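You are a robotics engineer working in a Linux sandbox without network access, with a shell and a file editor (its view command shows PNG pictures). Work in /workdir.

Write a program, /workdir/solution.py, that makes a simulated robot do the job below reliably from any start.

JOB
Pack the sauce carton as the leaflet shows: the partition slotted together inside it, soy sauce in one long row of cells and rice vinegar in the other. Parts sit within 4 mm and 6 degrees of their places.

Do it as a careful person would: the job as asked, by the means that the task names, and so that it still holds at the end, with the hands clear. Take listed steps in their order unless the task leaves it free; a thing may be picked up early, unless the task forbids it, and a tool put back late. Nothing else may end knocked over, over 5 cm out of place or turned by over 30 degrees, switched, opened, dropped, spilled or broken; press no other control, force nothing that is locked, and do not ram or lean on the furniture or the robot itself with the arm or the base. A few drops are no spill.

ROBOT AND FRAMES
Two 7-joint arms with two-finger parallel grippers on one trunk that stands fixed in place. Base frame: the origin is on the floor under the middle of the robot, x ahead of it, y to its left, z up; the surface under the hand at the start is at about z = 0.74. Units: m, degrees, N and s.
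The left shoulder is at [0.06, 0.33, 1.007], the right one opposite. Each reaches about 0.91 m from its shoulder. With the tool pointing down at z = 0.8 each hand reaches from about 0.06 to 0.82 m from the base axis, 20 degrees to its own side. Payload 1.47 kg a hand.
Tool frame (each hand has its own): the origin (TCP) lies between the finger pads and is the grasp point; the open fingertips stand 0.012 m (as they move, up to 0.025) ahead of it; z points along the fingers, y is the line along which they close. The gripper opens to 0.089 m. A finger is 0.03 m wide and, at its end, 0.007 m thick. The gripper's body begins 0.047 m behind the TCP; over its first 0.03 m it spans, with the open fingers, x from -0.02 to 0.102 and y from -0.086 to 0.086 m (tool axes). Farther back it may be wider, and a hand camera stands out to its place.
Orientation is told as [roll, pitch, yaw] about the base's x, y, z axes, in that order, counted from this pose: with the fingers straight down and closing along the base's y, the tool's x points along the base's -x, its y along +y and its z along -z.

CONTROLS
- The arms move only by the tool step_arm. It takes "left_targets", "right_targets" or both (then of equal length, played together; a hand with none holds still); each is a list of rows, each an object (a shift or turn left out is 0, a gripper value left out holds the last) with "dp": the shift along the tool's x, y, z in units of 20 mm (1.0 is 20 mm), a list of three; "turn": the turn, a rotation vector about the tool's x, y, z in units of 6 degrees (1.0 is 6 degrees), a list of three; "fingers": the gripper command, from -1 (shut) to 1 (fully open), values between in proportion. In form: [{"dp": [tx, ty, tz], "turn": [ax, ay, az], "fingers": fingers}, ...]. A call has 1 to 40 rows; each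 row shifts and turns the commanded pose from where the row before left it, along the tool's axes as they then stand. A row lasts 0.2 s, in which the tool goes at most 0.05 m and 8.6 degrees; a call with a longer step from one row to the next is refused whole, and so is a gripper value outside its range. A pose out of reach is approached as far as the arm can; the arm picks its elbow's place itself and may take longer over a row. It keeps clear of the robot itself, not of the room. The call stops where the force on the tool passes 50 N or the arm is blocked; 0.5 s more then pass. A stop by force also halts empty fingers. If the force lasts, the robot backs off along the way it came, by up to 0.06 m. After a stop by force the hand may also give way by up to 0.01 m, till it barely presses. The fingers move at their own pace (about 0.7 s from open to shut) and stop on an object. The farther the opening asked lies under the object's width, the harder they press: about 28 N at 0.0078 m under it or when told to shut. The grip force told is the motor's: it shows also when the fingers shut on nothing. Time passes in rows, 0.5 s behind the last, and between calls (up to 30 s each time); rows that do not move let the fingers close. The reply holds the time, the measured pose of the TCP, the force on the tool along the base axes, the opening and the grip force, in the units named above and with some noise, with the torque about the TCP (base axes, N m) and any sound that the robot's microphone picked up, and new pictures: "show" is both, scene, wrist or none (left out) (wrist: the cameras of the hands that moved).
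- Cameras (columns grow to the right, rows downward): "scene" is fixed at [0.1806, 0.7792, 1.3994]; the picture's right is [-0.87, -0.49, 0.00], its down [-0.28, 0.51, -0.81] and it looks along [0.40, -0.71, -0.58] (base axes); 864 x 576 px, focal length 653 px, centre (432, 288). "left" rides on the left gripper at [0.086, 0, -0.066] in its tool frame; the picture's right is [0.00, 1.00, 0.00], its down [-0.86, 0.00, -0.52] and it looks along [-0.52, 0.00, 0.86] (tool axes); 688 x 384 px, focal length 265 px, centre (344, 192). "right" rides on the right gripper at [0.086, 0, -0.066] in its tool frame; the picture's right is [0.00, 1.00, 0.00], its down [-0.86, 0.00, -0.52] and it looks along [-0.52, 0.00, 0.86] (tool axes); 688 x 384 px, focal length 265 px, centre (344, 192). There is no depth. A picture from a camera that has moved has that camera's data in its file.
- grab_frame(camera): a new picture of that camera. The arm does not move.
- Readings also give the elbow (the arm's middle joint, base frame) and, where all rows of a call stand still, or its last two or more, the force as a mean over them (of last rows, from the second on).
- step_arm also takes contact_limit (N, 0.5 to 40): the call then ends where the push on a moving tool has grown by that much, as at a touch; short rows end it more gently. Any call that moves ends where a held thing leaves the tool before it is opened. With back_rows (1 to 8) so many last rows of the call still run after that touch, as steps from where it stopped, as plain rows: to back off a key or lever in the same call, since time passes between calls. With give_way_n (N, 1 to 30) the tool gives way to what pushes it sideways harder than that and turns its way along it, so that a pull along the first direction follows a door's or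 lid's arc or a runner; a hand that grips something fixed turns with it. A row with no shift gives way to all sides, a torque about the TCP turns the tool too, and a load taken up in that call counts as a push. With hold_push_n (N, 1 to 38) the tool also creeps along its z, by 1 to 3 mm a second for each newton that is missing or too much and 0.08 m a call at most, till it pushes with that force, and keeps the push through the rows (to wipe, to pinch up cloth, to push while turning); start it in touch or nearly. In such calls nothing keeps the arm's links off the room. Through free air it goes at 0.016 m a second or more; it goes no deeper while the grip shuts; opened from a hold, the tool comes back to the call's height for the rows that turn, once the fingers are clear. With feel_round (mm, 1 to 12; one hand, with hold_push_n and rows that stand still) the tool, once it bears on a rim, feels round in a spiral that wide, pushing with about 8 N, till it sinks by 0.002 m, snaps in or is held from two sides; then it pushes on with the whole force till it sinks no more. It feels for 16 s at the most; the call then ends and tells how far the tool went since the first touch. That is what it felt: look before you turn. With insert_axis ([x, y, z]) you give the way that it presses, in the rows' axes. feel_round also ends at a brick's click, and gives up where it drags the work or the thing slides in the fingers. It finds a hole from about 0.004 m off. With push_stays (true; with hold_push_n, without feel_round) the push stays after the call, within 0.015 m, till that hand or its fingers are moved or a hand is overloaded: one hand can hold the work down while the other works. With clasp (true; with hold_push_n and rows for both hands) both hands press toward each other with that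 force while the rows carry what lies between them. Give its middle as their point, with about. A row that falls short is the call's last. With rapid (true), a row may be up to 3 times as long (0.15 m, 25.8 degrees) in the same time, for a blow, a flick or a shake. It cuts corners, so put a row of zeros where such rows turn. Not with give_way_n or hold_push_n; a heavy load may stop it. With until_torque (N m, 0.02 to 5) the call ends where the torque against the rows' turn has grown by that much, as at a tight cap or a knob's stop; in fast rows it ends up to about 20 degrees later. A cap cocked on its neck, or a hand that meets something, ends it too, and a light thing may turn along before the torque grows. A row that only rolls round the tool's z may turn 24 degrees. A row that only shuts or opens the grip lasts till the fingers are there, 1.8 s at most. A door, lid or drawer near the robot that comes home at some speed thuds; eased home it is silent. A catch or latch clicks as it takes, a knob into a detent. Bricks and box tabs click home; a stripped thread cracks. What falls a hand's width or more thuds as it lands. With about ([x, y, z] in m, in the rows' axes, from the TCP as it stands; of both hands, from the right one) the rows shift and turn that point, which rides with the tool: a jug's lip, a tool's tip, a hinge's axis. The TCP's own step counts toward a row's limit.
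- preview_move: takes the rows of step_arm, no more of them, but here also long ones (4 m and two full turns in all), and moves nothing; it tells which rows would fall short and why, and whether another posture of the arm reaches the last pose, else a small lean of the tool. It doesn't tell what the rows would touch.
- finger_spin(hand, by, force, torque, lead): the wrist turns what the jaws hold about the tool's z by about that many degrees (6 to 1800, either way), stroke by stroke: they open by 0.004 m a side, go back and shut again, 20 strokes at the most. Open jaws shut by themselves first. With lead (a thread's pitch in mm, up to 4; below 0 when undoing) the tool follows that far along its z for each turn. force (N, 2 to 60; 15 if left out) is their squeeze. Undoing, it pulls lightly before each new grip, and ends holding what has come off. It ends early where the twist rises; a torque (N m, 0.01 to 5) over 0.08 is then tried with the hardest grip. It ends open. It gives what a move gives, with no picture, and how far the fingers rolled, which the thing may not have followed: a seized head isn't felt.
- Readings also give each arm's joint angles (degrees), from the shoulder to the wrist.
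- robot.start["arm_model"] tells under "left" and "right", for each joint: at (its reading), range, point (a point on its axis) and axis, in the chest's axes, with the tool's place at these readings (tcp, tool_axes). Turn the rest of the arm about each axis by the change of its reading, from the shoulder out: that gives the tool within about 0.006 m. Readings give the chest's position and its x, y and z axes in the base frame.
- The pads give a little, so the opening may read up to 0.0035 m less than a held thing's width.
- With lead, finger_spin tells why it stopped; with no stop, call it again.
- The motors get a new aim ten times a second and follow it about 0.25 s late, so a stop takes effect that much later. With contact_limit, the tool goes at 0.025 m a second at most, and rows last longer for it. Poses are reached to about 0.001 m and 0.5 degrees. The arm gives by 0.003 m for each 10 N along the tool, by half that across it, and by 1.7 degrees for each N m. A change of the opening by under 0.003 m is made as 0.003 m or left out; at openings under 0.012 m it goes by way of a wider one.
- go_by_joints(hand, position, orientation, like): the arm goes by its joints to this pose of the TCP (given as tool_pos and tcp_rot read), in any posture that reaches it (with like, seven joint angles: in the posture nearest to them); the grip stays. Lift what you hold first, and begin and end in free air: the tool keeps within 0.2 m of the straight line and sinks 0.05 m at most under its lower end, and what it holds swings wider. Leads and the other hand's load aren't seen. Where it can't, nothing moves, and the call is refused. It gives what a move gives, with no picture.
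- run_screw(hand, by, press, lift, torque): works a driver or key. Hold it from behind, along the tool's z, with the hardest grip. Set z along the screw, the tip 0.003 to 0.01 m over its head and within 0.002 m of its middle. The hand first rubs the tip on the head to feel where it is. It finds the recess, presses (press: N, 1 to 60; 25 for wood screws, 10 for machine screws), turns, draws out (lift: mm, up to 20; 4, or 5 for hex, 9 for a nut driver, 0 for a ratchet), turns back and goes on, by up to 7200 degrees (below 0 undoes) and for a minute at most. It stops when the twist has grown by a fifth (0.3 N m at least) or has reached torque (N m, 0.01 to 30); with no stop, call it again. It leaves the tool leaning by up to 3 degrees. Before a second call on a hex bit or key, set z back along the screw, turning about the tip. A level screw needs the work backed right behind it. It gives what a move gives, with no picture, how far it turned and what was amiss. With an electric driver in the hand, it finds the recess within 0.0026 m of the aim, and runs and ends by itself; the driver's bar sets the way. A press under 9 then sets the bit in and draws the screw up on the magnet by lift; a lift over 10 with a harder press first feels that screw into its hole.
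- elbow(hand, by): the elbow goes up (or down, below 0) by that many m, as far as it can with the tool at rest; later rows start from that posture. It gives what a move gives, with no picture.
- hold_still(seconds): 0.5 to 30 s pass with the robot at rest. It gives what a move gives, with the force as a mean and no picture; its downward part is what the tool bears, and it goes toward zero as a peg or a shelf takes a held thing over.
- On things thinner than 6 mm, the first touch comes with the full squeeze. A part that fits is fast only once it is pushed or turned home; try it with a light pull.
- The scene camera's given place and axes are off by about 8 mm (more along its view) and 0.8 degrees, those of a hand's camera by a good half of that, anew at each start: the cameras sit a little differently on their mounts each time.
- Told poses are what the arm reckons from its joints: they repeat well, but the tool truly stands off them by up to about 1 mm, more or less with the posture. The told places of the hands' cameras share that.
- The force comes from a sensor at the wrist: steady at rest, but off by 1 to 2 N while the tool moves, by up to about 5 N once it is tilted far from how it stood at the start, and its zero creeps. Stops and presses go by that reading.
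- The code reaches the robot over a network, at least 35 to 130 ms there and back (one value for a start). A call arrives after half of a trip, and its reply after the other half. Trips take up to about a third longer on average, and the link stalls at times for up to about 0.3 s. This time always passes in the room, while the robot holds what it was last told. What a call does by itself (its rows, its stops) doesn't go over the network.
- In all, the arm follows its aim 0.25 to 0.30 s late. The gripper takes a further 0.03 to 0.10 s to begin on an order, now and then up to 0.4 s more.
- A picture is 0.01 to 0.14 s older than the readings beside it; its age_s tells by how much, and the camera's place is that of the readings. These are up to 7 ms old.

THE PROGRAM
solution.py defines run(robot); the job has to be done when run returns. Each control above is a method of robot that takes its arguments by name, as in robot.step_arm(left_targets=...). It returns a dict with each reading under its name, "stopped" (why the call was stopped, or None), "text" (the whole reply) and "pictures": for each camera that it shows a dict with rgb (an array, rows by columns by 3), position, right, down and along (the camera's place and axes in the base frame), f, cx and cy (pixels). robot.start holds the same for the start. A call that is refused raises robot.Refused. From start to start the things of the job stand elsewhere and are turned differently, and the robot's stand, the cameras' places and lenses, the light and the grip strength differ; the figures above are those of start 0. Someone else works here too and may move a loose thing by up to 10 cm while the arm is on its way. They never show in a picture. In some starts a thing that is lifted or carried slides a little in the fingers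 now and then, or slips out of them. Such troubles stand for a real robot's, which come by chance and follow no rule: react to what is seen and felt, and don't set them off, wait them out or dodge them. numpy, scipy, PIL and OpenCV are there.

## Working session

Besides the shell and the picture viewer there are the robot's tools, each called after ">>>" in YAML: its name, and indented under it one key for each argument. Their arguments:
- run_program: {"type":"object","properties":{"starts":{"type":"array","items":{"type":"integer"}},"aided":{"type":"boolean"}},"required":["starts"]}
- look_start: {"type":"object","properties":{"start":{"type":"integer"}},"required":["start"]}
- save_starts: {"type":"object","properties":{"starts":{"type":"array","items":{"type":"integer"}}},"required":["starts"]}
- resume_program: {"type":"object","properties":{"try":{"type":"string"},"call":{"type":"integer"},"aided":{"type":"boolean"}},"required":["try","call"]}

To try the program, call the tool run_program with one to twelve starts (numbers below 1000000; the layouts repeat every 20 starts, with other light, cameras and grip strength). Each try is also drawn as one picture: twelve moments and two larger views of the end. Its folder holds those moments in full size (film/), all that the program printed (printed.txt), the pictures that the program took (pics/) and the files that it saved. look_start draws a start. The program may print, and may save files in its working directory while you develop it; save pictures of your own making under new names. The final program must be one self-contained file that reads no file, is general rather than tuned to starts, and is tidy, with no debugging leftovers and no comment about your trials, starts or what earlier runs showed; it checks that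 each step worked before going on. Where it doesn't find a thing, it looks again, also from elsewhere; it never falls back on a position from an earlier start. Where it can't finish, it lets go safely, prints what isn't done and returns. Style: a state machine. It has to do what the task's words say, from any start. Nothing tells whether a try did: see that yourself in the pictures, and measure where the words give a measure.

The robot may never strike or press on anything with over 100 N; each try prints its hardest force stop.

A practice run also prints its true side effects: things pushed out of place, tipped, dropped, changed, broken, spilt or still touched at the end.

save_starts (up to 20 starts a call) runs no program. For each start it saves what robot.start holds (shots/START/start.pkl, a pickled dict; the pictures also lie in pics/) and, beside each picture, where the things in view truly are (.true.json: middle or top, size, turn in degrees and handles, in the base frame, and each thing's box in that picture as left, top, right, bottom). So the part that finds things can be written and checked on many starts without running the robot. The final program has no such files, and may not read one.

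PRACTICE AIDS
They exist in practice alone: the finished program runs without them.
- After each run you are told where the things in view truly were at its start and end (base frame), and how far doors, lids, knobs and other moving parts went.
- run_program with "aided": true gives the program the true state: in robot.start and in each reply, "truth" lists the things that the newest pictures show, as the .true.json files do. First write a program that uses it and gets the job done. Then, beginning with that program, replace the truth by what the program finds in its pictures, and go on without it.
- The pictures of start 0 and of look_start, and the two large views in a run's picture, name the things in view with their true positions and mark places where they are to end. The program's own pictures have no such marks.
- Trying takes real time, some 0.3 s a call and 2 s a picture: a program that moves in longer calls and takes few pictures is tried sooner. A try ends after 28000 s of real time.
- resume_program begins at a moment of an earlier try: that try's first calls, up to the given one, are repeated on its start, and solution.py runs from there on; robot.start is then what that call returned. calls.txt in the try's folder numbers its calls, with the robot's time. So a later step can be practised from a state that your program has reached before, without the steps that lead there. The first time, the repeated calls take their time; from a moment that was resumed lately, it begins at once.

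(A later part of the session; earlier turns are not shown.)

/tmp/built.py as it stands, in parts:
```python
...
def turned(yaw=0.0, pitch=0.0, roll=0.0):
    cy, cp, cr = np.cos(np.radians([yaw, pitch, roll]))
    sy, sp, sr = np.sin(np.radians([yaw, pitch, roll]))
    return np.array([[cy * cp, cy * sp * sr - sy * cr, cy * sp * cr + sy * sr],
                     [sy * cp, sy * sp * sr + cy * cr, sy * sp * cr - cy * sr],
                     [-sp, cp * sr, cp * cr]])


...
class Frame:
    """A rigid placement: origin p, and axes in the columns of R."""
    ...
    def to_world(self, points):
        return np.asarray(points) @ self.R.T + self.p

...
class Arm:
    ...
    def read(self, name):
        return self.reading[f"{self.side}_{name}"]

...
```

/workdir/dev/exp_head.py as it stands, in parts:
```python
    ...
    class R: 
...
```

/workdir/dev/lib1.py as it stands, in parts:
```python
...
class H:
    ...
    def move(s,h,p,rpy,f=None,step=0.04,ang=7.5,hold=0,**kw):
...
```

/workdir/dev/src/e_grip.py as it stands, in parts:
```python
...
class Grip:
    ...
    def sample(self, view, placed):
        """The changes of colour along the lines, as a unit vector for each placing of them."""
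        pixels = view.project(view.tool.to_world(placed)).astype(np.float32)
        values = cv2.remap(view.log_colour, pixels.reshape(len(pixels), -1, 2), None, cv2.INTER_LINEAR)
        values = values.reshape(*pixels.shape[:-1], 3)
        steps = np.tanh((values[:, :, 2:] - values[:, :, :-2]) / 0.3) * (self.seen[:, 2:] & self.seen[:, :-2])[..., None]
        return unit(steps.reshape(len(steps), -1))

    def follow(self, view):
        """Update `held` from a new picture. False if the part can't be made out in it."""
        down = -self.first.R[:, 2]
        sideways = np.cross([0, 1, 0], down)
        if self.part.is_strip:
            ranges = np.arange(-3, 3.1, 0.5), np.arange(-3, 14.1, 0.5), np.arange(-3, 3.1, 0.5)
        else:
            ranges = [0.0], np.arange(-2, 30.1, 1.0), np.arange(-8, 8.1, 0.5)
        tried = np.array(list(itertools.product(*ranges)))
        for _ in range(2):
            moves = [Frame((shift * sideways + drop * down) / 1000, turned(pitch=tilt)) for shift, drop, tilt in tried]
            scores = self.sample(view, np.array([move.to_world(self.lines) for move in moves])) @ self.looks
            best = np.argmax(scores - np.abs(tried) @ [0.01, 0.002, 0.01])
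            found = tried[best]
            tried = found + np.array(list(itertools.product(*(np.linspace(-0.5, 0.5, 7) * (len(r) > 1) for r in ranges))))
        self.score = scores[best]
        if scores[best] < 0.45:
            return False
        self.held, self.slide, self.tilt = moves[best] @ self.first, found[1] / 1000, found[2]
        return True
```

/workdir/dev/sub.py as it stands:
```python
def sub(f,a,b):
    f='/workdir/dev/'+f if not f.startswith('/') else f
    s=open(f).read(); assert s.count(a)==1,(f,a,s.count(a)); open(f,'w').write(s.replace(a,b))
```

```bash
cd /workdir && cat dev/src/e_plan.py; cat dev/wrap.py dev/brief.sh dev/env.py dev/exp.sh dev/exp_head.py dev/sub.py
```

```text
# ----------------------------------------------------------------------------------
# Planning
# ----------------------------------------------------------------------------------
PARTITION_TOP = TABLE + CARD + STRIP_HEIGHT
WINDS = (180, 150, 210, 120, 240, 90, 270, 60, 300)
LOOK_RISE = 0.07        # the hand looks at a part from this high over its grasp
LIFT = 0.05
SLIDE_ROOM = 0.02       # kept free under a carried part, where the arm's reach allows


def highest(arm, pose, z):
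    """The pose raised to z, or as near to that as the arm reaches."""
    while z > pose.p[2] and arm.slack(pose.at_height(z)) < 0:
        z -= 0.005
    return pose.at_height(max(z, pose.p[2]))


def same_pose(a, b):
    return np.linalg.norm(a.p - b.p) < 1e-5 and abs(a.yaw - b.yaw) + abs(a.pitch - b.pitch) < 1e-3


def route(world, arm, start, goal, balls, room=0.0):
    """A low path from start to goal (up, across, down) that is in reach and keeps the
    balls, given in the tool frame, clear of everything; None if there is none."""
    wanted = min(0.014, *(world.clearance(moved_balls(pose.frame, balls)) - 0.001 for pose in (start, goal)))
    middle = start.toward(goal, 0.5)
    inward = unit(at_height(arm.shoulder - middle.p, 0))
    across = np.cross(UP, unit(at_height(goal.p - start.p, 0)))

    def path_at(z, detour):
        via = [] if detour is None else [middle.shifted(detour).at_height(z)]
        path = [start, highest(arm, start, z), *via, highest(arm, goal, z)]
        path = [start] + [b for a, b in zip(path, path[1:]) if not same_pose(a, b) and not same_pose(b, goal)] + [goal]
        in_reach = all(arm.slack(pose) >= min(0.0, arm.slack(start)) for pose in waypoints(path, 0.04, 15.0))
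        return path[1:] if in_reach and world.clearance_along(path, balls) >= wanted else None

    for detour in (None, 0.08 * inward, 0.09 * across, -0.09 * across, 0.18 * inward, -0.12 * inward):
        for z in max(start.p[2], goal.p[2]) + np.array([0, 0.02, 0.045, 0.075, 0.11, 0.15, 0.2]):
            path = path_at(z, detour)
            if path:
                return (room and path_at(z + room, detour)) or path
    return None


def viewpoint(world, arm, target, wind, pitch, distance):
    """A pose from which the hand's camera sees the target, or None."""
    hand = Pose(ORIGIN, arm.yaw_for(target, wind), pitch)
    camera = hand.frame @ arm.mount
    pose = hand.shifted(target - camera.to_world(distance * unit(np.array([0, -0.15, 1]))))
    for back in (0, 0.04, 0.08, 0.12, 0.16):
        nearer = pose.shifted(back * unit(at_height(arm.shoulder - pose.p, 0)))
        if arm.slack(nearer) > 0.005 and world.clearance(moved_balls(nearer.frame, gripper_balls(FULL_OPENING))) > 0.03:
            return nearer
    return None


def holds(part):
    """The ways to hold a part, best first: its frame in the tool frame. A lying bottle
    is taken by its body, aslant, so that a quarter turn of the wrist stands it up."""
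    if part.is_lying:
        return [Pose(np.array([0.007 * np.sign(pitch), 0, 0.062]), 0, pitch).frame.inverse()
                for pitch in (-50, 60, 75, -60, 50)]
    height = STRIP_HEIGHT - 0.008 if part.is_strip else BOTTLE_HEIGHT - 0.010
    return [Pose(height * UP, 0, pitch).frame.inverse() for pitch in (0, 15, 25, 33, 40)]


def hand_poses(arm, part, held, frame):
    """The poses of a hand that holds the part so, when the part stands at the frame."""
    if part.is_strip or frame.lean > 20:
        turns = (0, 180)
    else:
        turns = [arm.yaw_for(frame.p, wind) - pose_of(frame @ held.inverse(), 0).yaw for wind in WINDS]
    tools = [frame @ upright(ORIGIN, turn) @ held.inverse() for turn in turns]
    poses = [arm.unwound(pose_of(tool, 0)) for tool in tools if tool.R[2, 2] < 0]
    return sorted(poses, key=lambda pose: round(abs(arm.wind(pose) - 180), -1))


def jaw_width(part, held):
    """The opening with which the fingers come to a part and leave it."""
    if part.is_strip:
        return 0.030
    return 0.074 if held.inverse().p[2] < 0.1 else 0.046


def is_free(world, arm, pose, rise, opening, margin):
    """Whether the hand can come down to this pose from `rise` above it."""
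    above = pose.shifted(rise * UP)
    return (min(arm.slack(pose), arm.slack(above)) >= 0.004
            and world.clearance_along([above, pose], gripper_balls(opening)) >= margin)


def hover_rise(part, seat):
    """How far over its place a part is held before it goes down."""
    if not seat:
        return LIFT
    return 0.016 + (CARTON[2] - CARD if part.kind == "long" else STRIP_HEIGHT)


def placings(world, arm, part, held, target, seat):
    """The hand's poses that put the part at the target, of those it can come down to."""
    falls = 0.038 if part.kind == "short" and seat else 0.0
    opening = 0.016 if falls else jaw_width(part, held)
    return [pose for pose in hand_poses(arm, part, held, target)
            if is_free(world, arm, pose.shifted(falls * UP), hover_rise(part, seat) - falls, opening, 0.002)]


def laden_balls(part, held):
    return np.vstack([gripper_balls(jaw_width(part, held) - 0.02), moved_balls(held, part.balls())])


@dataclass
class Carry:
    """A way to take a part to its seat, or, without a seat, to a spot outside the carton."""
    arm: Arm
    part: Part
    held: Frame
    pick: Pose
    target: Frame
    seat: Seat = None


def plan_carry(world, arms, part, target, seat=None):
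    """The best grasp with which one of the arms can take the part to the target frame."""
    world = world.without(part)
    for margin, arm, held in itertools.product((0.008, 0.002), arms, holds(part)):
        picks = [pose for pose in hand_poses(arm, part, held, part.frame)
                 if is_free(world, arm, pose, LOOK_RISE, jaw_width(part, held), 0.002 if part.is_lying else margin)]
        places = placings(world, arm, part, held, target, seat) if picks else []
        for pick, place in itertools.product(picks[:2], places[:2]):
            hover = place.shifted(hover_rise(part, seat) * UP)
            if route(world, arm, pick.shifted(LIFT * UP), hover, laden_balls(part, held)):
                return Carry(arm, part, held, pick, target, seat)
    return None


def free_spots(world, near):
    """Frames at which a bottle could be stood on the table, nearest to a point first."""
    spots = [spot for spot in world.bare if world.clearance(np.array([[*at_height(spot, TABLE + 0.07), 0.0]])) > 0.069
             and world.clearance(np.array([[*at_height(spot, TABLE + 0.14), 0.0]])) > 0.08
             and box_distance(spot[None], world.carton, CARTON)[0] > 0.06]
    return [upright(spot) for spot in sorted(spots, key=lambda spot: gap(spot, near))]


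def plan_packing(world, arms):
    """The next carry that the leaflet's order allows. A bottle that lies, or that no
    single grasp takes to a seat, goes to a free spot first."""
    kind = world.open_seats()[0].kind
    seats = [seat for seat in world.open_seats() if seat.kind == kind]
    parts = sorted(world.loose(kind), key=lambda part: gap(part.frame.p, world.carton.p))
    if kind in SAUCES:
        arms = arms[::-1]
        seats.sort(key=lambda seat: -gap(seat.frame(world.carton).p, arms[0].shoulder))

    def to_a_seat(world, part):
        plans = (plan_carry(world, arms, part, seat.frame(world.carton), seat) for seat in seats)
        return next(filter(None, plans), None)

    def to_a_spot(part):
        rest = world.without(part)
        between = (part.frame.p + world.carton.p) / 2 if not part.is_lying else part.frame.p
        for spot in free_spots(rest, between)[:60:2]:
            plan = plan_carry(world, arms, part, spot)
            if plan and to_a_seat(rest, Part(kind, spot)):
                return plan
        return None

    plans = itertools.chain((to_a_spot(part) for part in parts if part.is_lying),
                            (to_a_seat(world, part) for part in parts if not part.is_lying),
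                            (to_a_spot(part) for part in parts if not part.is_strip and not part.is_lying))
    return next(filter(None, plans), None)


def seats_in_reach(world, arms, carton, spare):
    """Whether every part could be held over its seat, with the carton at this frame."""
    def in_reach(seat):
        part = Part(seat.kind, seat.frame(carton))
        return any(arm.slack(pose.shifted(hover_rise(part, seat) * UP)) >= spare
                   for arm in ([min(arms, key=lambda arm: gap(arm.shoulder, world.holder.p))] if part.is_strip else arms)
                   for held in holds(part)[:4] for pose in hand_poses(arm, part, held, part.frame))
    return all(in_reach(seat) for seat in world.open_seats())


def plan_pull(world, arms):
    """The shortest slide of the carton that brings all seats within reach, as an arm,
    its pose behind the leading wall and its shift; None if there is none."""
    others = replace(world, carton=None)
    rim = np.array([[x, y, z, 0.0] for x, y in border(*CARTON[:2], 0)[::3] for z in (0.02, 0.06)])
    for distance, turn in itertools.product(np.arange(0.02, 0.15, 0.01), (0, 90, 180, 270)):
        way = heading(world.carton.yaw + turn)
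        swept = [Frame(world.carton.p + share * distance * way, world.carton.R) for share in (0.25, 0.5, 0.75, 1)]
        if not seats_in_reach(world, arms, swept[-1], 0.015) or min(others.clearance(moved_balls(frame, rim)) for frame in swept) < 0.006:
            continue
        point = at_height(world.carton.p + (CARTON[turn // 90 % 2] / 2 - 0.022) * way, TABLE + CARTON[2] + 0.005)
        for arm, side in itertools.product(arms, (90, -90)):
            pose, shift = arm.unwound(Pose(point, bearing(way) + side)), (distance + 0.008) * way
            if is_free(world, arm, pose, LIFT, 0.0, 0.002) and is_free(others, arm, pose.shifted(shift), LIFT, 0.0, 0.005):
                return arm, pose, shift
    return None




# ---- development wrapper (not part of the solution) ----
import pickle, time, traceback
KIND={'long partition strip':'long','short partition strip':'short','soy sauce bottle':'soy','rice vinegar bottle':'vinegar'}
def run(robot):
    log=open('log.txt','w'); shots=[]; st={'truth':robot.start.get('truth',[]),'t':0,'state':''}; seen={}
    def P(*a): print(*a,file=log,flush=True)
    class Proxy:
        start=robot.start; Refused=robot.Refused
        def __getattr__(s,n):
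            def f(**k):
                r=getattr(robot,n)(**k); st['truth']=r.get('truth',[]); st['t']=r.get('t',st['t']); st['n']=st.get('n',0)+1
                if r.get('stopped') and 'as much as was asked' not in r['stopped']: P('      stop:',r['stopped'][:150])
                if 'heard' in r['text']: P('      ',[l for l in r['text'].split('\n') if 'heard' in l])
                return r
            return f
    look0=Arm.look
    def look(a):
        v=look0(a); pic=dict(a.reading['pictures'][a.side]); pic['rgb']=cv2.imencode('.png',pic['rgb'])[1]
        shots.append(dict(cam=a.side,tag=st['state'],pic=pic,truth=st['truth'],p=a.tool.p,R=a.tool.R,w=a.opening,mount=(a.mount.p,a.mount.R),t=st['t'])); return v
    Arm.look=look
    pk=Packer(Proxy())
    def tf(t): return upright(np.array(t['centre'])-t['size'][2]/2*UP,t['yaw'])
    def near(kind,p): 
        c=[t for t in st['truth'] if KIND.get(t['name'])==kind]
        return min(c,key=lambda t:np.linalg.norm(tf(t).p-p)) if c else None
    def err(part,seat):
        c=[t for t in st['truth'] if 'carton' in t['name']]; t=near(part.kind,part.frame.p)
        est=seat.frame(pk.world.carton); s='seen %s'%np.round(est.to_local(part.frame.p)[:2]*1e3,1)+(' %.1f'%wrap(part.frame.yaw-est.yaw,180) if part.is_strip else '')
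        if not c or not t: return s
        C=upright(at_height(c[0]['centre'],TABLE),pk.world.carton.yaw+wrap(c[0]['yaw']-pk.world.carton.yaw,180)); f=seat.frame(C)
        return s+' TRUE %s tilt %d'%(np.round(f.to_local(tf(t).p)*1e3,1),t['tilt'])+(' yaw %d'%wrap(t['yaw']-f.yaw,180) if part.is_strip else '')
    def hook(name):
        f=getattr(pk,name)
        def g():
            st['state']=name+(' '+pk.job.part.kind if pk.job and name in('pick','carry','insert','release','check') else ''); t0=time.process_time(); n0=len(shots)
            try: r=f()
            except Exception as e:
                P(f'  !! {name} t={st["t"]} call {st.get("n")} shot {len(shots)-1}: {e!r}',np.round(pk.arm.tool.p,3)); raise
            W=pk.world; j=pk.job
            if name in('survey','examine'): P(name,'t',st['t'],'cpu %.1f'%(time.process_time()-t0),'shots',n0,len(shots)-1,'carton',W.carton and (np.round(W.carton.p[:2],3),round(W.carton.yaw)),{k:len(W.loose(k)) for k in NAMES},'packed',len(W.packed()),'lying',sum(p.is_lying for p in W.parts),'leaflet',W.leaflet is not None,'->',r.name)
            elif name=='choose' and r is State.PICK: P(j.part.kind,np.round(j.part.frame.p[:2],3),j.seat and (j.seat.along,),j.arm.side,'pitch %d wind %d'%(round(j.pick.pitch),j.arm.wind(j.pick)),'t',st['t'],'call',st['n'],'shot',len(shots))
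            elif name=='carry' and pk.grip and (abs(pk.grip.slide)>0.0015 or abs(pk.grip.tilt)>0.7 or r is not State.INSERT): P('    carry slide %.1f tilt %.1f score %.2f'%(pk.grip.slide*1e3,pk.grip.tilt,getattr(pk.grip,'score',9)),r.name,'shot',len(shots)-1)
            elif name=='insert' and r is not State.RELEASE: P('    blocked',pk.blocked,'shot',len(shots)-1,'call',st['n'])
            elif name=='release' and len(shots)-n0>3: P('    stand looks',len(shots)-n0)
            elif name=='check' and j.seat: P('    ',err(j.part,j.seat),'proud %.1f'%(pk.proud*1e3) if j.part.kind=='short' else '','' if j.part.seat else 'NOT SEATED')
            elif name=='inspect': P('inspect',pk.faults,'shot',len(shots)-1); [P('   end',p.kind,err(p,p.seat)) for p in W.packed()]
            elif name in('recover','pull_carton','finish') or (name=='choose' and r is not State.INSPECT): P(name,'->',r.name,'t',st['t'],pk.faults)
            return r
        setattr(pk,name,g)
    for s in State:
        if s is not State.DONE: hook(s.name.lower())
    try: pk.run()
    except Exception: P(traceback.format_exc()); print('CRASH')
    pickle.dump(shots,open('shots.pkl','wb'))
#!/bin/bash
for d in /workdir/runs/$1_*; do echo "== $(basename $d)"; grep -v -E '^(long|short|soy|vinegar) |^     seen|^   end|^finish|^inspect \[\]|^survey.*shots 0 7.*EXAMINE|^examine.*1, .short.: 3, .soy.: 4, .vinegar.: 4' $d/log.txt | cut -c1-${2:-170}; grep -E '^     seen' $d/log.txt | python3 -c "
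import sys,re,numpy as np
m=0
for l in sys.stdin:
    r=re.search(r'TRUE \[(.*?)\]',l)
    if r: m=max(m,np.linalg.norm([float(x) for x in r.group(1).split()]))
print('   max err %.1f'%m)"; done
import sys,pickle,json,glob,time,os
sys.path.insert(0,'/workdir/dev')
from shots import *
_parts=sorted(glob.glob('/workdir/dev/src/*.py'))
open('/tmp/built.py','w').write(''.join(open(f).read() for f in _parts))
sys.path.insert(0,'/tmp')
from built import *
np.set_printoptions(suppress=True,linewidth=170)
def tframe(t): return upright(np.array(t['centre'])-t['size'][2]/2*UP,t['yaw'])
def tfind(T,name): return [t for t in T if name in t['name']]
RUNS=['runs/007_start1','runs/007_start2']+[f'runs/014_start{n}' for n in range(103,111)]
KIND={'long partition strip':'long','short partition strip':'short','soy sauce bottle':'soy','rice vinegar bottle':'vinegar'}
def tworld(*Ts):
    W=World()
    for T in Ts:
        for t in T:
            if 'carton' in t['name']: W.carton=tframe(t)
            elif 'holder' in t['name']: W.holder=tframe(t)
            elif 'leaflet' in t['name']: W.leaflet=upright(at_height(t['centre'],TABLE),t['yaw'])@upright([0,-0.0965,0])
            elif not any(np.linalg.norm(p.frame.p-tframe(t).p)<0.01 for p in W.parts): W.parts.append(Part(KIND[t['name']],tframe(t)))
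    return W
def mvec(m): return np.r_[m.p*1e3,Rotation.from_matrix(m.R).as_rotvec(degrees=True)]
def delta(a,b,per=180): return np.r_[a.to_local(b.p)[:2]*1e3,wrap(b.yaw-a.yaw,per)]
def draw(v,items,gamma=0.6):
    im=(np.clip((v.rgb/255.)**gamma,0,1)*255).astype(np.uint8); im=cv2.resize(im,None,fx=2,fy=2,interpolation=cv2.INTER_CUBIC)
    for pts,col in items:
        for u in v.project(pts):
            if np.abs(u).max()<3000: cv2.circle(im,tuple(np.rint(u*2+0.5).astype(int)),1,col,-1)
    return im

NOM=Frame(np.array([0.0863,0,-0.066]),Rotation.from_matrix([[0,-0.8549,-0.5188],[1,0,0],[0,-0.5188,0.8549]]).as_matrix())
def mk(s,m=NOM): return View(s['pic'],Frame(s['p'],s['R']),s['w'],m,s['cam'])
def mounts(run,S=None):
    f='/tmp/mount_'+run.replace('/','_')+'.pkl'
    if not os.path.exists(f):
        S=S or load(run); pre=[s for s in S if s['tag'] in('survey','carton','holder')]; W=tworld(*[s['truth'] for s in pre]); M={}
        for cam in ('left','right'):
            m=calibrate([mk(s) for s in pre if s['cam']==cam],[(RIM,W.carton),(HOLDER_TOP,W.holder)],W.hulls())
            m=m[0] if isinstance(m,tuple) else m; M[cam]=(m.p,m.R)
        pickle.dump(M,open(f,'wb'))
    return {k:Frame(*v) for k,v in pickle.load(open(f,'rb')).items()}

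class Rb: pass
def layout(n):
    rb=Rb(); rb.start=pickle.load(open(f'shots/{n}/start.pkl','rb')); T=[]
    for m in (n%20,n%20+20):
        for f in glob.glob(f'shots/{m}/pics/*.true.json'): T.append(json.load(open(f))['things'])
    return rb,tworld(*T)

def real(run):
    S=load(run); M={c:Frame(*[s for s in S if s['cam']==c][-1]['mount']) for c in('left','right')}
    return S,[mk(s,M[s['cam']]) for s in S]
#!/bin/bash
cd /workdir; cat dev/src/*.py dev/exp_head.py $1 > solution.py


import pickle
def attach(robot):
    """arms for a resumed run"""
    st=dict(robot.start); base=pickle.load(open('/workdir/shots/0/start.pkl','rb'))
    class R: 
        Refused=robot.Refused
        def __getattr__(s,n): return getattr(robot,n)
    r=R(); r.start=base; arms=[Arm(r,'left'),Arm(r,'right')]
    rd=robot.hold_still(seconds=0.5)
    for a in arms:
        a.reading=rd; a.aim=pose_of(a.tool,a.yaw_for(a.tool.p,a.read('joint angles')[6]+180))
    return arms
LOG=open('log.txt','w')
def P(*a,**k): print(*a,file=LOG,flush=True,**k)
def TT(r,name): return [t for t in r['truth'] if name in t['name']]
def tfr(t): return upright(np.array(t['centre'])-t['size'][2]/2*UP,t['yaw'])
np.set_printoptions(suppress=True,linewidth=170)
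def sub(f,a,b):
    f='/workdir/dev/'+f if not f.startswith('/') else f
    s=open(f).read(); assert s.count(a)==1,(f,a,s.count(a)); open(f,'w').write(s.replace(a,b))
```

```bash
cd /workdir && ls runs | tr '\n' ' '; echo; for d in runs/01[5-9]_* runs/020_*; do [ -f $d/log.txt ] && awk -v d=$(basename $d) '/^(long|short|soy|vinegar) /{k=$1} /blocked/{print d,k,$0} /stand looks/{print d,$0} /carry slide/{print d,k,$0} /stop:/{print d,k,$0}' $d/log.txt | cut -c1-130 | head -12; done
```

```text
002_start0 003_start0 004_start0 004_start20 004_start40 006_start20 007_start1 007_start2 008_start1 009_start1 010_start1 011_start1 011_start2 012_start2 013_start1 013_start2 014_start103 014_start104 014_start105 014_start106 014_start107 014_start108 014_start109 014_start110 015_start110 016_start110 017_start41 017_start42 018_start63 018_start64 018_start65 018_start66 018_start69 018_start70 018_start76 018_start78 019_start60 019_start67 019_start68 019_start71 019_start72 019_start73 019_start74 019_start75 019_start77 019_start79 020_start71 021_start71 
017_start41     stand looks 4
017_start42 long     carry slide 7.7 tilt 0.0 score 0.94 INSERT shot 39
017_start42     stand looks 4
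017_start42 vinegar     carry slide 27.2 tilt -1.5 score 0.73 INSERT shot 120
018_start63 short     carry slide 4.3 tilt 0.2 score 0.94 INSERT shot 35
018_start63 vinegar     carry slide 5.0 tilt 0.7 score 0.71 INSERT shot 65
018_start64 soy     carry slide 23.2 tilt 0.0 score 0.58 INSERT shot 45
018_start65     stand looks 8
018_start65 vinegar     carry slide 5.0 tilt -0.7 score 0.87 INSERT shot 77
018_start65 vinegar     carry slide 3.7 tilt -0.2 score 0.80 INSERT shot 87
018_start66     stand looks 4
018_start66 soy     carry slide 4.3 tilt -0.2 score 0.87 INSERT shot 51
018_start69     stand looks 4
018_start76 soy     carry slide 13.8 tilt 0.0 score 0.73 INSERT shot 46
018_start76 soy     carry slide 4.8 tilt -0.2 score 0.86 INSERT shot 51
018_start76 soy     carry slide 26.7 tilt -0.3 score 0.81 INSERT shot 61
018_start76 soy     carry slide 6.5 tilt 0.3 score 0.85 INSERT shot 66
018_start78 short       stop: stopped in row 19 (left hand): the held thing left the tool; the commanded pose is now the measured 
019_start60 long     carry slide 3.7 tilt 0.0 score 0.94 INSERT shot 19
019_start60 long     blocked 1 shot 19 call 55
019_start60 long     carry slide 3.7 tilt 0.0 score 0.12 INSERT shot 21
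019_start60 long     blocked 1 shot 21 call 62
019_start71 short       stop: stopped in row 4 (left hand): the held thing left the tool; the commanded pose is now the measured o
019_start71 soy     blocked 1 shot 58 call 189
019_start71 soy     carry slide 0.0 tilt 0.0 score 0.86 SURVEY shot 67
019_start71 soy     blocked 1 shot 76 call 243
019_start71 soy     carry slide 4.0 tilt -0.3 score 0.86 INSERT shot 80
019_start71 soy       stop: stopped in row 18 (right hand): the force on the tool passed its limit at 50 N (the readings are from 
019_start71 soy     blocked 1 shot 96 call 307
019_start71 soy     carry slide 5.0 tilt 0.0 score 0.81 INSERT shot 105
019_start71 soy     blocked 1 shot 105 call 340
019_start71 soy     carry slide 5.0 tilt -0.2 score 0.80 INSERT shot 107
019_start71 soy     carry slide 5.0 tilt -0.5 score 0.83 INSERT shot 109
019_start71 soy     blocked 1 shot 114 call 373
019_start74 soy     carry slide 2.5 tilt 0.2 score 0.76 INSERT shot 42
019_start74 soy     carry slide 5.8 tilt 0.0 score 0.78 INSERT shot 47
019_start74 vinegar     carry slide 20.5 tilt 0.3 score 0.73 INSERT shot 67
019_start74 vinegar     carry slide 12.3 tilt -0.3 score 0.76 INSERT shot 82
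019_start79 short     carry slide 6.0 tilt -0.2 score 0.93 INSERT shot 32
019_start79 vinegar     carry slide 2.8 tilt -0.3 score 0.80 INSERT shot 67
```

```bash
cd /workdir && grep -h -A1 -E '^long' runs/01[5-9]_*/log.txt | grep -v '^--' | head -5; grep -h -E 'seen.*yaw' runs/01[5-9]_*/log.txt | grep -v ' end' | head -70
```

```text
long [0.562 0.367] (0.0,) left pitch 0 wind 264 t 83.9 call 36 shot 14
    stand looks 4
long [0.521 0.23 ] (0.0,) left pitch 0 wind 117 t 231.2 call 97 shot 36
    carry slide 7.7 tilt 0.0 score 0.94 INSERT shot 39
long [0.559 0.354] (0.0,) left pitch 0 wind 109 t 80.5 call 36 shot 14
     seen [-0.4 -0.3] 0.1 TRUE [0. 0. 0.] tilt 0 yaw 0  
     seen [-0.5  1.3] -1.5 TRUE [0.7 1.2 0. ] tilt 1 yaw -1 proud -0.5 
     seen [-0.3 -1.2] -0.1 TRUE [ 0.9 -1.   0. ] tilt 0 yaw 0 proud -0.5 
     seen [ 0.2 -0.5] 0.2 TRUE [-0.7  0.   0. ] tilt 0 yaw 1 proud -0.5 
     seen [ 0.  -0.7] 0.2 TRUE [ 0.8 -0.6  0. ] tilt 0 yaw 0  
     seen [ 0.1 -0.4] 0.3 TRUE [ 0.2 -1.4  0. ] tilt 0 yaw 0 proud -1.1 
     seen [-0.4  1.8] 0.2 TRUE [0.5 2.  0. ] tilt 0 yaw 0 proud -1.3 
     seen [-0.   0.4] 0.2 TRUE [-0.1  0.2  0. ] tilt 0 yaw 0 proud -0.9 
     seen [ 0.4 -0.5] 0.0 TRUE [0. 0. 0.] tilt 0 yaw 0  
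     seen [-0.1 -0.8] 0.1 TRUE [ 1.2 -0.8  0. ] tilt 1 yaw 1 proud -0.6 
     seen [-0.5  2.1] -0.5 TRUE [0.5 1.5 0. ] tilt 0 yaw 0 proud -0.4 
     seen [-0.1  0.7] 0.1 TRUE [0.1 0.6 0. ] tilt 0 yaw 0 proud -0.8 
     seen [0.2 0.1] 0.1 TRUE [0. 1. 0.] tilt 0 yaw 0  
     seen [ 0.1 -0.7] 0.3 TRUE [ 1. -1.  0.] tilt 0 yaw 0 proud -1.4 
     seen [-0.1 -0.2] 0.8 TRUE [0.  0.2 0. ] tilt 1 yaw 1 proud -1.4 
     seen [-0.  -1.8] 1.2 TRUE [ 1.  -1.3  0. ] tilt 1 yaw 1 proud -1.3 
     seen [-0.1  0.3] -0.2 TRUE [0. 0. 0.] tilt 0 yaw -1  
     seen [0.2 0.9] -0.4 TRUE [-0.3  2.   0. ] tilt 0 yaw -1 proud -0.8 
     seen [0.1 1.4] -0.3 TRUE [-1.6  2.1  0. ] tilt 0 yaw -1 proud -0.0 
     seen [-0.3 -2.1] -0.4 TRUE [ 0.5 -1.3  0. ] tilt 0 yaw -1 proud -0.8 
     seen [-1.5 -0. ] -0.2 TRUE [-0.  1.  0.] tilt 1 yaw 0  
     seen [ 0.2 -1.4] -0.1 TRUE [ 0. -1.  0.] tilt 0 yaw 0 proud -0.2 
     seen [0.1 1. ] -0.3 TRUE [-0.   0.2  0. ] tilt 0 yaw 0 proud -0.5 
     seen [0.1 0.6] 0.1 TRUE [-1.   0.7  0. ] tilt 0 yaw 0 proud -0.3 
     seen [ 2.3 -0.4] 0.2 TRUE [0. 0. 0.] tilt 0 yaw 0  
     seen [-0.3 -0.9] 0.1 TRUE [ 0.5 -1.3  0. ] tilt 0 yaw 0 proud -0.2 
     seen [ 0.1 -0.8] 0.2 TRUE [ 0.2 -0.1  0. ] tilt 1 yaw 0 proud 1.3 
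     seen [-0.1  0.6] 0.0 TRUE [-0.7  1.4  0. ] tilt 0 yaw 0 proud 0.2 
     seen [-0.5 -0.6] -0.4 TRUE [ 0.1 -1.   0. ] tilt 0 yaw 0  
     seen [-0. -0.] -0.7 TRUE [-1.  -0.1  0. ] tilt 0 yaw 0 proud -0.8 
     seen [-0.3  1.8] -0.4 TRUE [-0.3  2.   0. ] tilt 0 yaw 0 proud -0.8 
     seen [ 0.  -0.9] -0.2 TRUE [-0.8 -1.1  0. ] tilt 0 yaw 0 proud -0.7 
     seen [0.  1.2] -0.3 TRUE [0. 0. 0.] tilt 1 yaw 0  
     seen [0.2 0.9] -0.8 TRUE [0. 0. 0.] tilt 0 yaw 0 proud -1.2 
     seen [0.4 0.8] -1.4 TRUE [-0.2  1.5  0. ] tilt 0 yaw -1 proud -1.3 
     seen [-0.3  1.3] -0.2 TRUE [0.4 0.7 0. ] tilt 1 yaw 0 proud -0.2 
     seen [0.4 0.6] -0.0 TRUE [0. 0. 0.] tilt 0 yaw 0  
     seen [-0.  -0.9] -0.1 TRUE [-0.1 -1.   0. ] tilt 0 yaw 0 proud -0.3 
     seen [-0.   2.2] -0.1 TRUE [-0.7  2.1  0. ] tilt 0 yaw 0 proud 0.7 
     seen [-0.   0.5] 0.0 TRUE [-0.9  0.4  0. ] tilt 0 yaw 0  
     seen [ 0.  -1.1] 0.1 TRUE [ 0.9 -0.4  0. ] tilt 0 yaw 0 proud -0.7 
     seen [ 0.3 -0.1] -0.1 TRUE [ 0.2 -0.1  0. ] tilt 0 yaw -1 proud -1.0 
     seen [ 0.1 -0.3] -0.2 TRUE [2.  0.2 0. ] tilt 0 yaw -1 proud -0.7 
     seen [-0.7 -1.1] -0.4 TRUE [0. 0. 0.] tilt 1 yaw 0  
     seen [-0.   0.8] -0.3 TRUE [0.2 1.  0. ] tilt 0 yaw 0 proud -0.9 
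     seen [-0.1  0.5] 0.2 TRUE [0.5 0.7 0. ] tilt 0 yaw 0 proud -1.1 
     seen [-0.2 -1. ] 0.2 TRUE [ 0.5 -0.9  0. ] tilt 0 yaw 0 proud -1.0 
     seen [ 0.  -0.9] 0.3 TRUE [ 0.1 -1.   0. ] tilt 0 yaw 0  
     seen [ 0.6 11.7] -2.1 TRUE [-2.3  5.9 33. ] tilt 8 yaw -1 proud 33.8 
     seen [-0.1  2.1] -0.2 TRUE [-2.2  2.1 33. ] tilt 6 yaw 0 proud 33.5 
     seen [-0.2 -2.4] -0.5 TRUE [-2.9 -0.3 33. ] tilt 6 yaw 0 proud 33.2 
     seen [0.1 1.2] 0.5 TRUE [-0.1  1.   0. ] tilt 0 yaw 1  
     seen [0.1 1.3] 0.7 TRUE [0.9 1.1 0. ] tilt 0 yaw 1 proud -0.3 
     seen [ 0.1 -0.8] 0.4 TRUE [0.9 0.2 0. ] tilt 1 yaw 1 proud 0.4 
     seen [ 0.2 -0.3] -0.5 TRUE [ 0.1 -0.1  0. ] tilt 0 yaw 0 proud -0.2 
     seen [-0.   0.1] 0.2 TRUE [1.  0.1 0. ] tilt 0 yaw 1  
     seen [-0.2 -1.2] 0.3 TRUE [ 0.1 -1.   0. ] tilt 0 yaw 1 proud -0.9 
     seen [0.4 1.8] 0.4 TRUE [0.7 0.8 0. ] tilt 0 yaw 0 proud -0.9 
     seen [-0.1  0.2] -0.1 TRUE [ 0.3 -0.7  0. ] tilt 0 yaw 0 proud -1.0 
     seen [0.2 0.1] 0.0 TRUE [1.  0.1 0. ] tilt 0 yaw 0  
     seen [-0.1  1.6] 0.1 TRUE [-0.1  2.   0. ] tilt 0 yaw 0 proud -0.7 
     seen [0.3 0.5] -0.1 TRUE [-1.1  1.1  0. ] tilt 0 yaw 0 proud -0.6 
     seen [-0.4 -2. ] -0.2 TRUE [ 1.1 -1.1  0. ] tilt 0 yaw -1 proud -0.8 
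     seen [0.5 0. ] -0.2 TRUE [-1.3 -0.5  0. ] tilt 0 yaw -1  
     seen [-0.2 -0.2] -0.1 TRUE [0. 0. 0.] tilt 0 yaw -1 proud -0.9 
     seen [ 0.4 -1.1] -0.2 TRUE [-1.1 -0.2  0. ] tilt 0 yaw -1 proud -0.8 
     seen [-0.  -0.6] -0.2 TRUE [-0.3 -0.3  0. ] tilt 0 yaw -1 proud -0.4 
     seen [-0.2  0.3] 0.0 TRUE [0. 0. 0.] tilt 0 yaw 0  
     seen [-0.   1.5] 0.4 TRUE [0.2 2.2 0. ] tilt 0 yaw 1 proud -0.4 
     seen [-0.3  0.8] -1.0 TRUE [-0.3  1.   0. ] tilt 0 yaw 0 proud -0.4 
```

```bash
cd /workdir && cat > /tmp/p1.py <<'EOF'
exec(open('/workdir/dev/sub.py').read())
# --- grip following in chunks, with a wide search as a fallback
s=open('/workdir/dev/src/e_grip.py').read()
i=s.index('    def follow(self, view):')
s=s[:i]+'''    def move(self, shift, drop, tilt):
        """A slide in the fingers: sideways and down in mm, and a tilt between the pads."""
        down = -self.first.R[:, 2]
        return Frame((shift * np.cross([0, 1, 0], down) + drop * down) / 1000, turned(pitch=tilt))

    def best_slide(self, view, ranges):
        """The slide within the ranges that explains the picture best, and how well."""
        tried = np.array(list(itertools.product(*ranges)))
        scores = np.concatenate([self.sample(view, np.array([self.move(*slide).to_world(self.lines) for slide in batch]))
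                                 @ self.looks for batch in np.array_split(tried, len(tried) // 100 + 1)])
        best = np.argmax(scores - np.abs(tried) @ [0.01, 0.002, 0.01])
        return tried[best], scores[best]

    def follow(self, view):
        """Update `held` from a new picture. False if the part can't be made out in it."""
        if self.part.is_strip:
            searches = [(np.arange(-3, 3.1, 0.5), np.arange(-3, 14.1, 0.5), np.arange(-3, 3.1, 0.5)),
                        (np.arange(-4, 4.1, 1.0), np.arange(-6, 30.1, 1.0), np.arange(-15, 15.1, 0.75))]
        else:
            searches = [([0.0], np.arange(-2, 34.1, 1.0), np.arange(-8, 8.1, 0.5))]
        for ranges in searches:
            rough, _ = self.best_slide(view, ranges)
            slide, score = self.best_slide(view, [value + np.linspace(-0.5, 0.5, 7) * (len(tried) > 1)
                                                  for value, tried in zip(rough, ranges)])
            self.score = score
            if score > 0.45:
                self.held, self.slide, self.tilt = self.move(*slide) @ self.first, slide[1] / 1000, slide[2]
                return True
        return False


'''
open('/workdir/dev/src/e_grip.py','w').write(s)
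EOF
python3 /tmp/p1.py; cat runs/018_start78/log.txt | head -40; cat runs/019_start71/log.txt | head -30
```

```text
survey t 32.0 cpu 4.0 shots 0 5 carton (array([ 0.68 , -0.084]), 4) {'long': 0, 'short': 0, 'soy': 0, 'vinegar': 0} packed 0 lying 0 leaflet True -> EXAMINE
examine t 82.2 cpu 5.4 shots 6 13 carton (array([ 0.684, -0.082]), 4) {'long': 1, 'short': 3, 'soy': 4, 'vinegar': 4} packed 0 lying 0 leaflet True -> CHOOSE
choose -> PULL_CARTON t 82.2 []
pull_carton -> SURVEY t 102.0 []
survey t 130.4 cpu 4.0 shots 15 20 carton (array([ 0.639, -0.085]), 5) {'long': 1, 'short': 3, 'soy': 4, 'vinegar': 4} packed 0 lying 0 leaflet True -> EXAMINE
examine t 162.0 cpu 4.2 shots 21 25 carton (array([ 0.64 , -0.085]), 5) {'long': 1, 'short': 3, 'soy': 4, 'vinegar': 4} packed 0 lying 0 leaflet True -> CHOOSE
long [0.671 0.374] (0.0,) left pitch 15 wind 262 t 162.0 call 68 shot 26
     seen [0.4 0.6] -0.0 TRUE [0. 0. 0.] tilt 0 yaw 0  
short [0.609 0.319] (0,) left pitch 15 wind 268 t 208.9 call 92 shot 34
     seen [-0.  -0.9] -0.1 TRUE [-0.1 -1.   0. ] tilt 0 yaw 0 proud -0.3 
short [0.739 0.429] (1,) left pitch 33 wind 258 t 243.9 call 112 shot 39
     seen [-0.   2.2] -0.1 TRUE [-0.7  2.1  0. ] tilt 0 yaw 0 proud 0.7 
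short [0.56  0.438] (-1,) left pitch 0 wind 255 t 281.6 call 133 shot 44
      stop: stopped in row 19 (left hand): the held thing left the tool; the commanded pose is now the measured one
       ['heard: thud']
  !! carry t=302.0 call 143 shot 46: Setback('the left arm did not get to its pose: stopped in row 19 (left hand): the held thing left the tool; the commanded pose is now the measured one') [0.574 0.102 1.005]
recover -> SURVEY t 306.1 []
survey t 331.5 cpu 3.8 shots 47 52 carton (array([ 0.64 , -0.085]), 5) {'long': 0, 'short': 0, 'soy': 4, 'vinegar': 4} packed 3 lying 0 leaflet True -> EXAMINE
examine t 362.3 cpu 4.1 shots 53 57 carton (array([ 0.64 , -0.085]), 5) {'long': 0, 'short': 0, 'soy': 4, 'vinegar': 4} packed 3 lying 0 leaflet True -> CHOOSE
choose -> SURVEY t 362.3 []
survey t 398.8 cpu 4.0 shots 58 63 carton (array([ 0.64 , -0.085]), 5) {'long': 0, 'short': 0, 'soy': 4, 'vinegar': 4} packed 3 lying 0 leaflet True -> EXAMINE
examine t 430.1 cpu 4.7 shots 64 68 carton (array([ 0.64 , -0.085]), 5) {'long': 0, 'short': 0, 'soy': 4, 'vinegar': 4} packed 3 lying 0 leaflet True -> CHOOSE
choose -> SURVEY t 430.1 []
survey t 465.7 cpu 4.7 shots 69 74 carton (array([ 0.64 , -0.085]), 5) {'long': 0, 'short': 0, 'soy': 4, 'vinegar': 4} packed 3 lying 0 leaflet True -> EXAMINE
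examine t 496.6 cpu 6.0 shots 75 79 carton (array([ 0.64 , -0.085]), 5) {'long': 0, 'short': 0, 'soy': 4, 'vinegar': 4} packed 3 lying 0 leaflet True -> CHOOSE
choose -> FINISH t 496.6 ['the next short strip was not found']
finish -> DONE t 510.6 ['the next short strip was not found', '1 x short strip not packed', '4 x soy sauce bottle not packed', '4 x rice vinegar bottle not packed']
survey t 42.0 cpu 5.1 shots 0 7 carton (array([ 0.478, -0.028]), -3) {'long': 0, 'short': 0, 'soy': 0, 'vinegar': 0} packed 0 lying 0 leaflet True -> EXAMINE
examine t 91.8 cpu 7.3 shots 8 15 carton (array([ 0.476, -0.026]), -3) {'long': 1, 'short': 3, 'soy': 4, 'vinegar': 4} packed 0 lying 0 leaflet True -> CHOOSE
long [0.58  0.234] (0.0,) left pitch 0 wind 127 t 91.8 call 40 shot 16
     seen [ 0.  -0.9] 0.3 TRUE [ 0.1 -1.   0. ] tilt 0 yaw 0  
short [0.552 0.155] (0,) left pitch 0 wind 136 t 139.2 call 66 shot 24
     seen [ 0.6 11.7] -2.1 TRUE [-2.3  5.9 33. ] tilt 8 yaw -1 proud 33.8 
short [0.451 0.234] (1,) left pitch 0 wind 130 t 169.3 call 86 shot 29
     seen [-0.1  2.1] -0.2 TRUE [-2.2  2.1 33. ] tilt 6 yaw 0 proud 33.5 
short [0.611 0.315] (-1,) left pitch 0 wind 118 t 201.5 call 106 shot 34
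      stop: stopped in row 4 (left hand): the held thing left the tool; the commanded pose is now the measured one
  !! carry t=217.0 call 116 shot 36: Setback('the left arm did not get to its pose: stopped in row 4 (left hand): the held thing left the tool; the commanded pose is now the measured one') [0.61  0.315 0.902]
recover -> SURVEY t 222.5 []
survey t 255.7 cpu 4.8 shots 37 44 carton (array([ 0.477, -0.026]), -2) {'long': 0, 'short': 0, 'soy': 4, 'vinegar': 4} packed 3 lying 0 leaflet True -> EXAMINE
examine t 288.7 cpu 5.5 shots 45 49 carton (array([ 0.477, -0.026]), -3) {'long': 0, 'short': 1, 'soy': 4, 'vinegar': 4} packed 3 lying 0 leaflet True -> CHOOSE
short [0.612 0.315] (-1,) left pitch 0 wind 118 t 288.7 call 151 shot 50
     seen [-0.2 -2.4] -0.5 TRUE [-2.9 -0.3 33. ] tilt 6 yaw 0 proud 33.2 
soy [ 0.639 -0.106] (1.5,) right pitch 0 wind 180 t 325.0 call 171 shot 55
    blocked 1 shot 58 call 189
  !! insert t=368.6 call 196 shot 60: Setback('the soy sauce bottle does not go down into its place') [0.564 0.007 0.99 ]
recover -> CARRY t 371.6 []
soy [ 0.64  -0.105] (1.5,) right pitch 0 wind 180 t 384.5 call 207 shot 64
    carry slide 0.0 tilt 0.0 score 0.86 SURVEY shot 67
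survey t 419.3 cpu 4.2 shots 68 71 carton (array([ 0.481, -0.019]), 2) {'long': 0, 'short': 0, 'soy': 3, 'vinegar': 4} packed 4 lying 0 leaflet True -> EXAMINE
examine t 438.0 cpu 7.1 shots 72 74 carton (array([ 0.481, -0.015]), 2) {'long': 0, 'short': 0, 'soy': 1, 'vinegar': 1} packed 4 lying 1 leaflet True -> CARRY
    blocked 1 shot 76 call 243
  !! insert t=476.8 call 250 shot 78: Setback('the soy sauce bottle does not go down into its place') [0.564 0.028 0.99 ]
recover -> CARRY t 479.8 []
    carry slide 4.0 tilt -0.3 score 0.86 INSERT shot 80
soy [ 0.6  -0.46] None right pitch 40 wind 262 t 492.8 call 261 shot 82
      stop: stopped in row 18 (right hand): the force on the tool passed its limit at 50 N (the readings are from after the stop); the commanded pose is now the m
```

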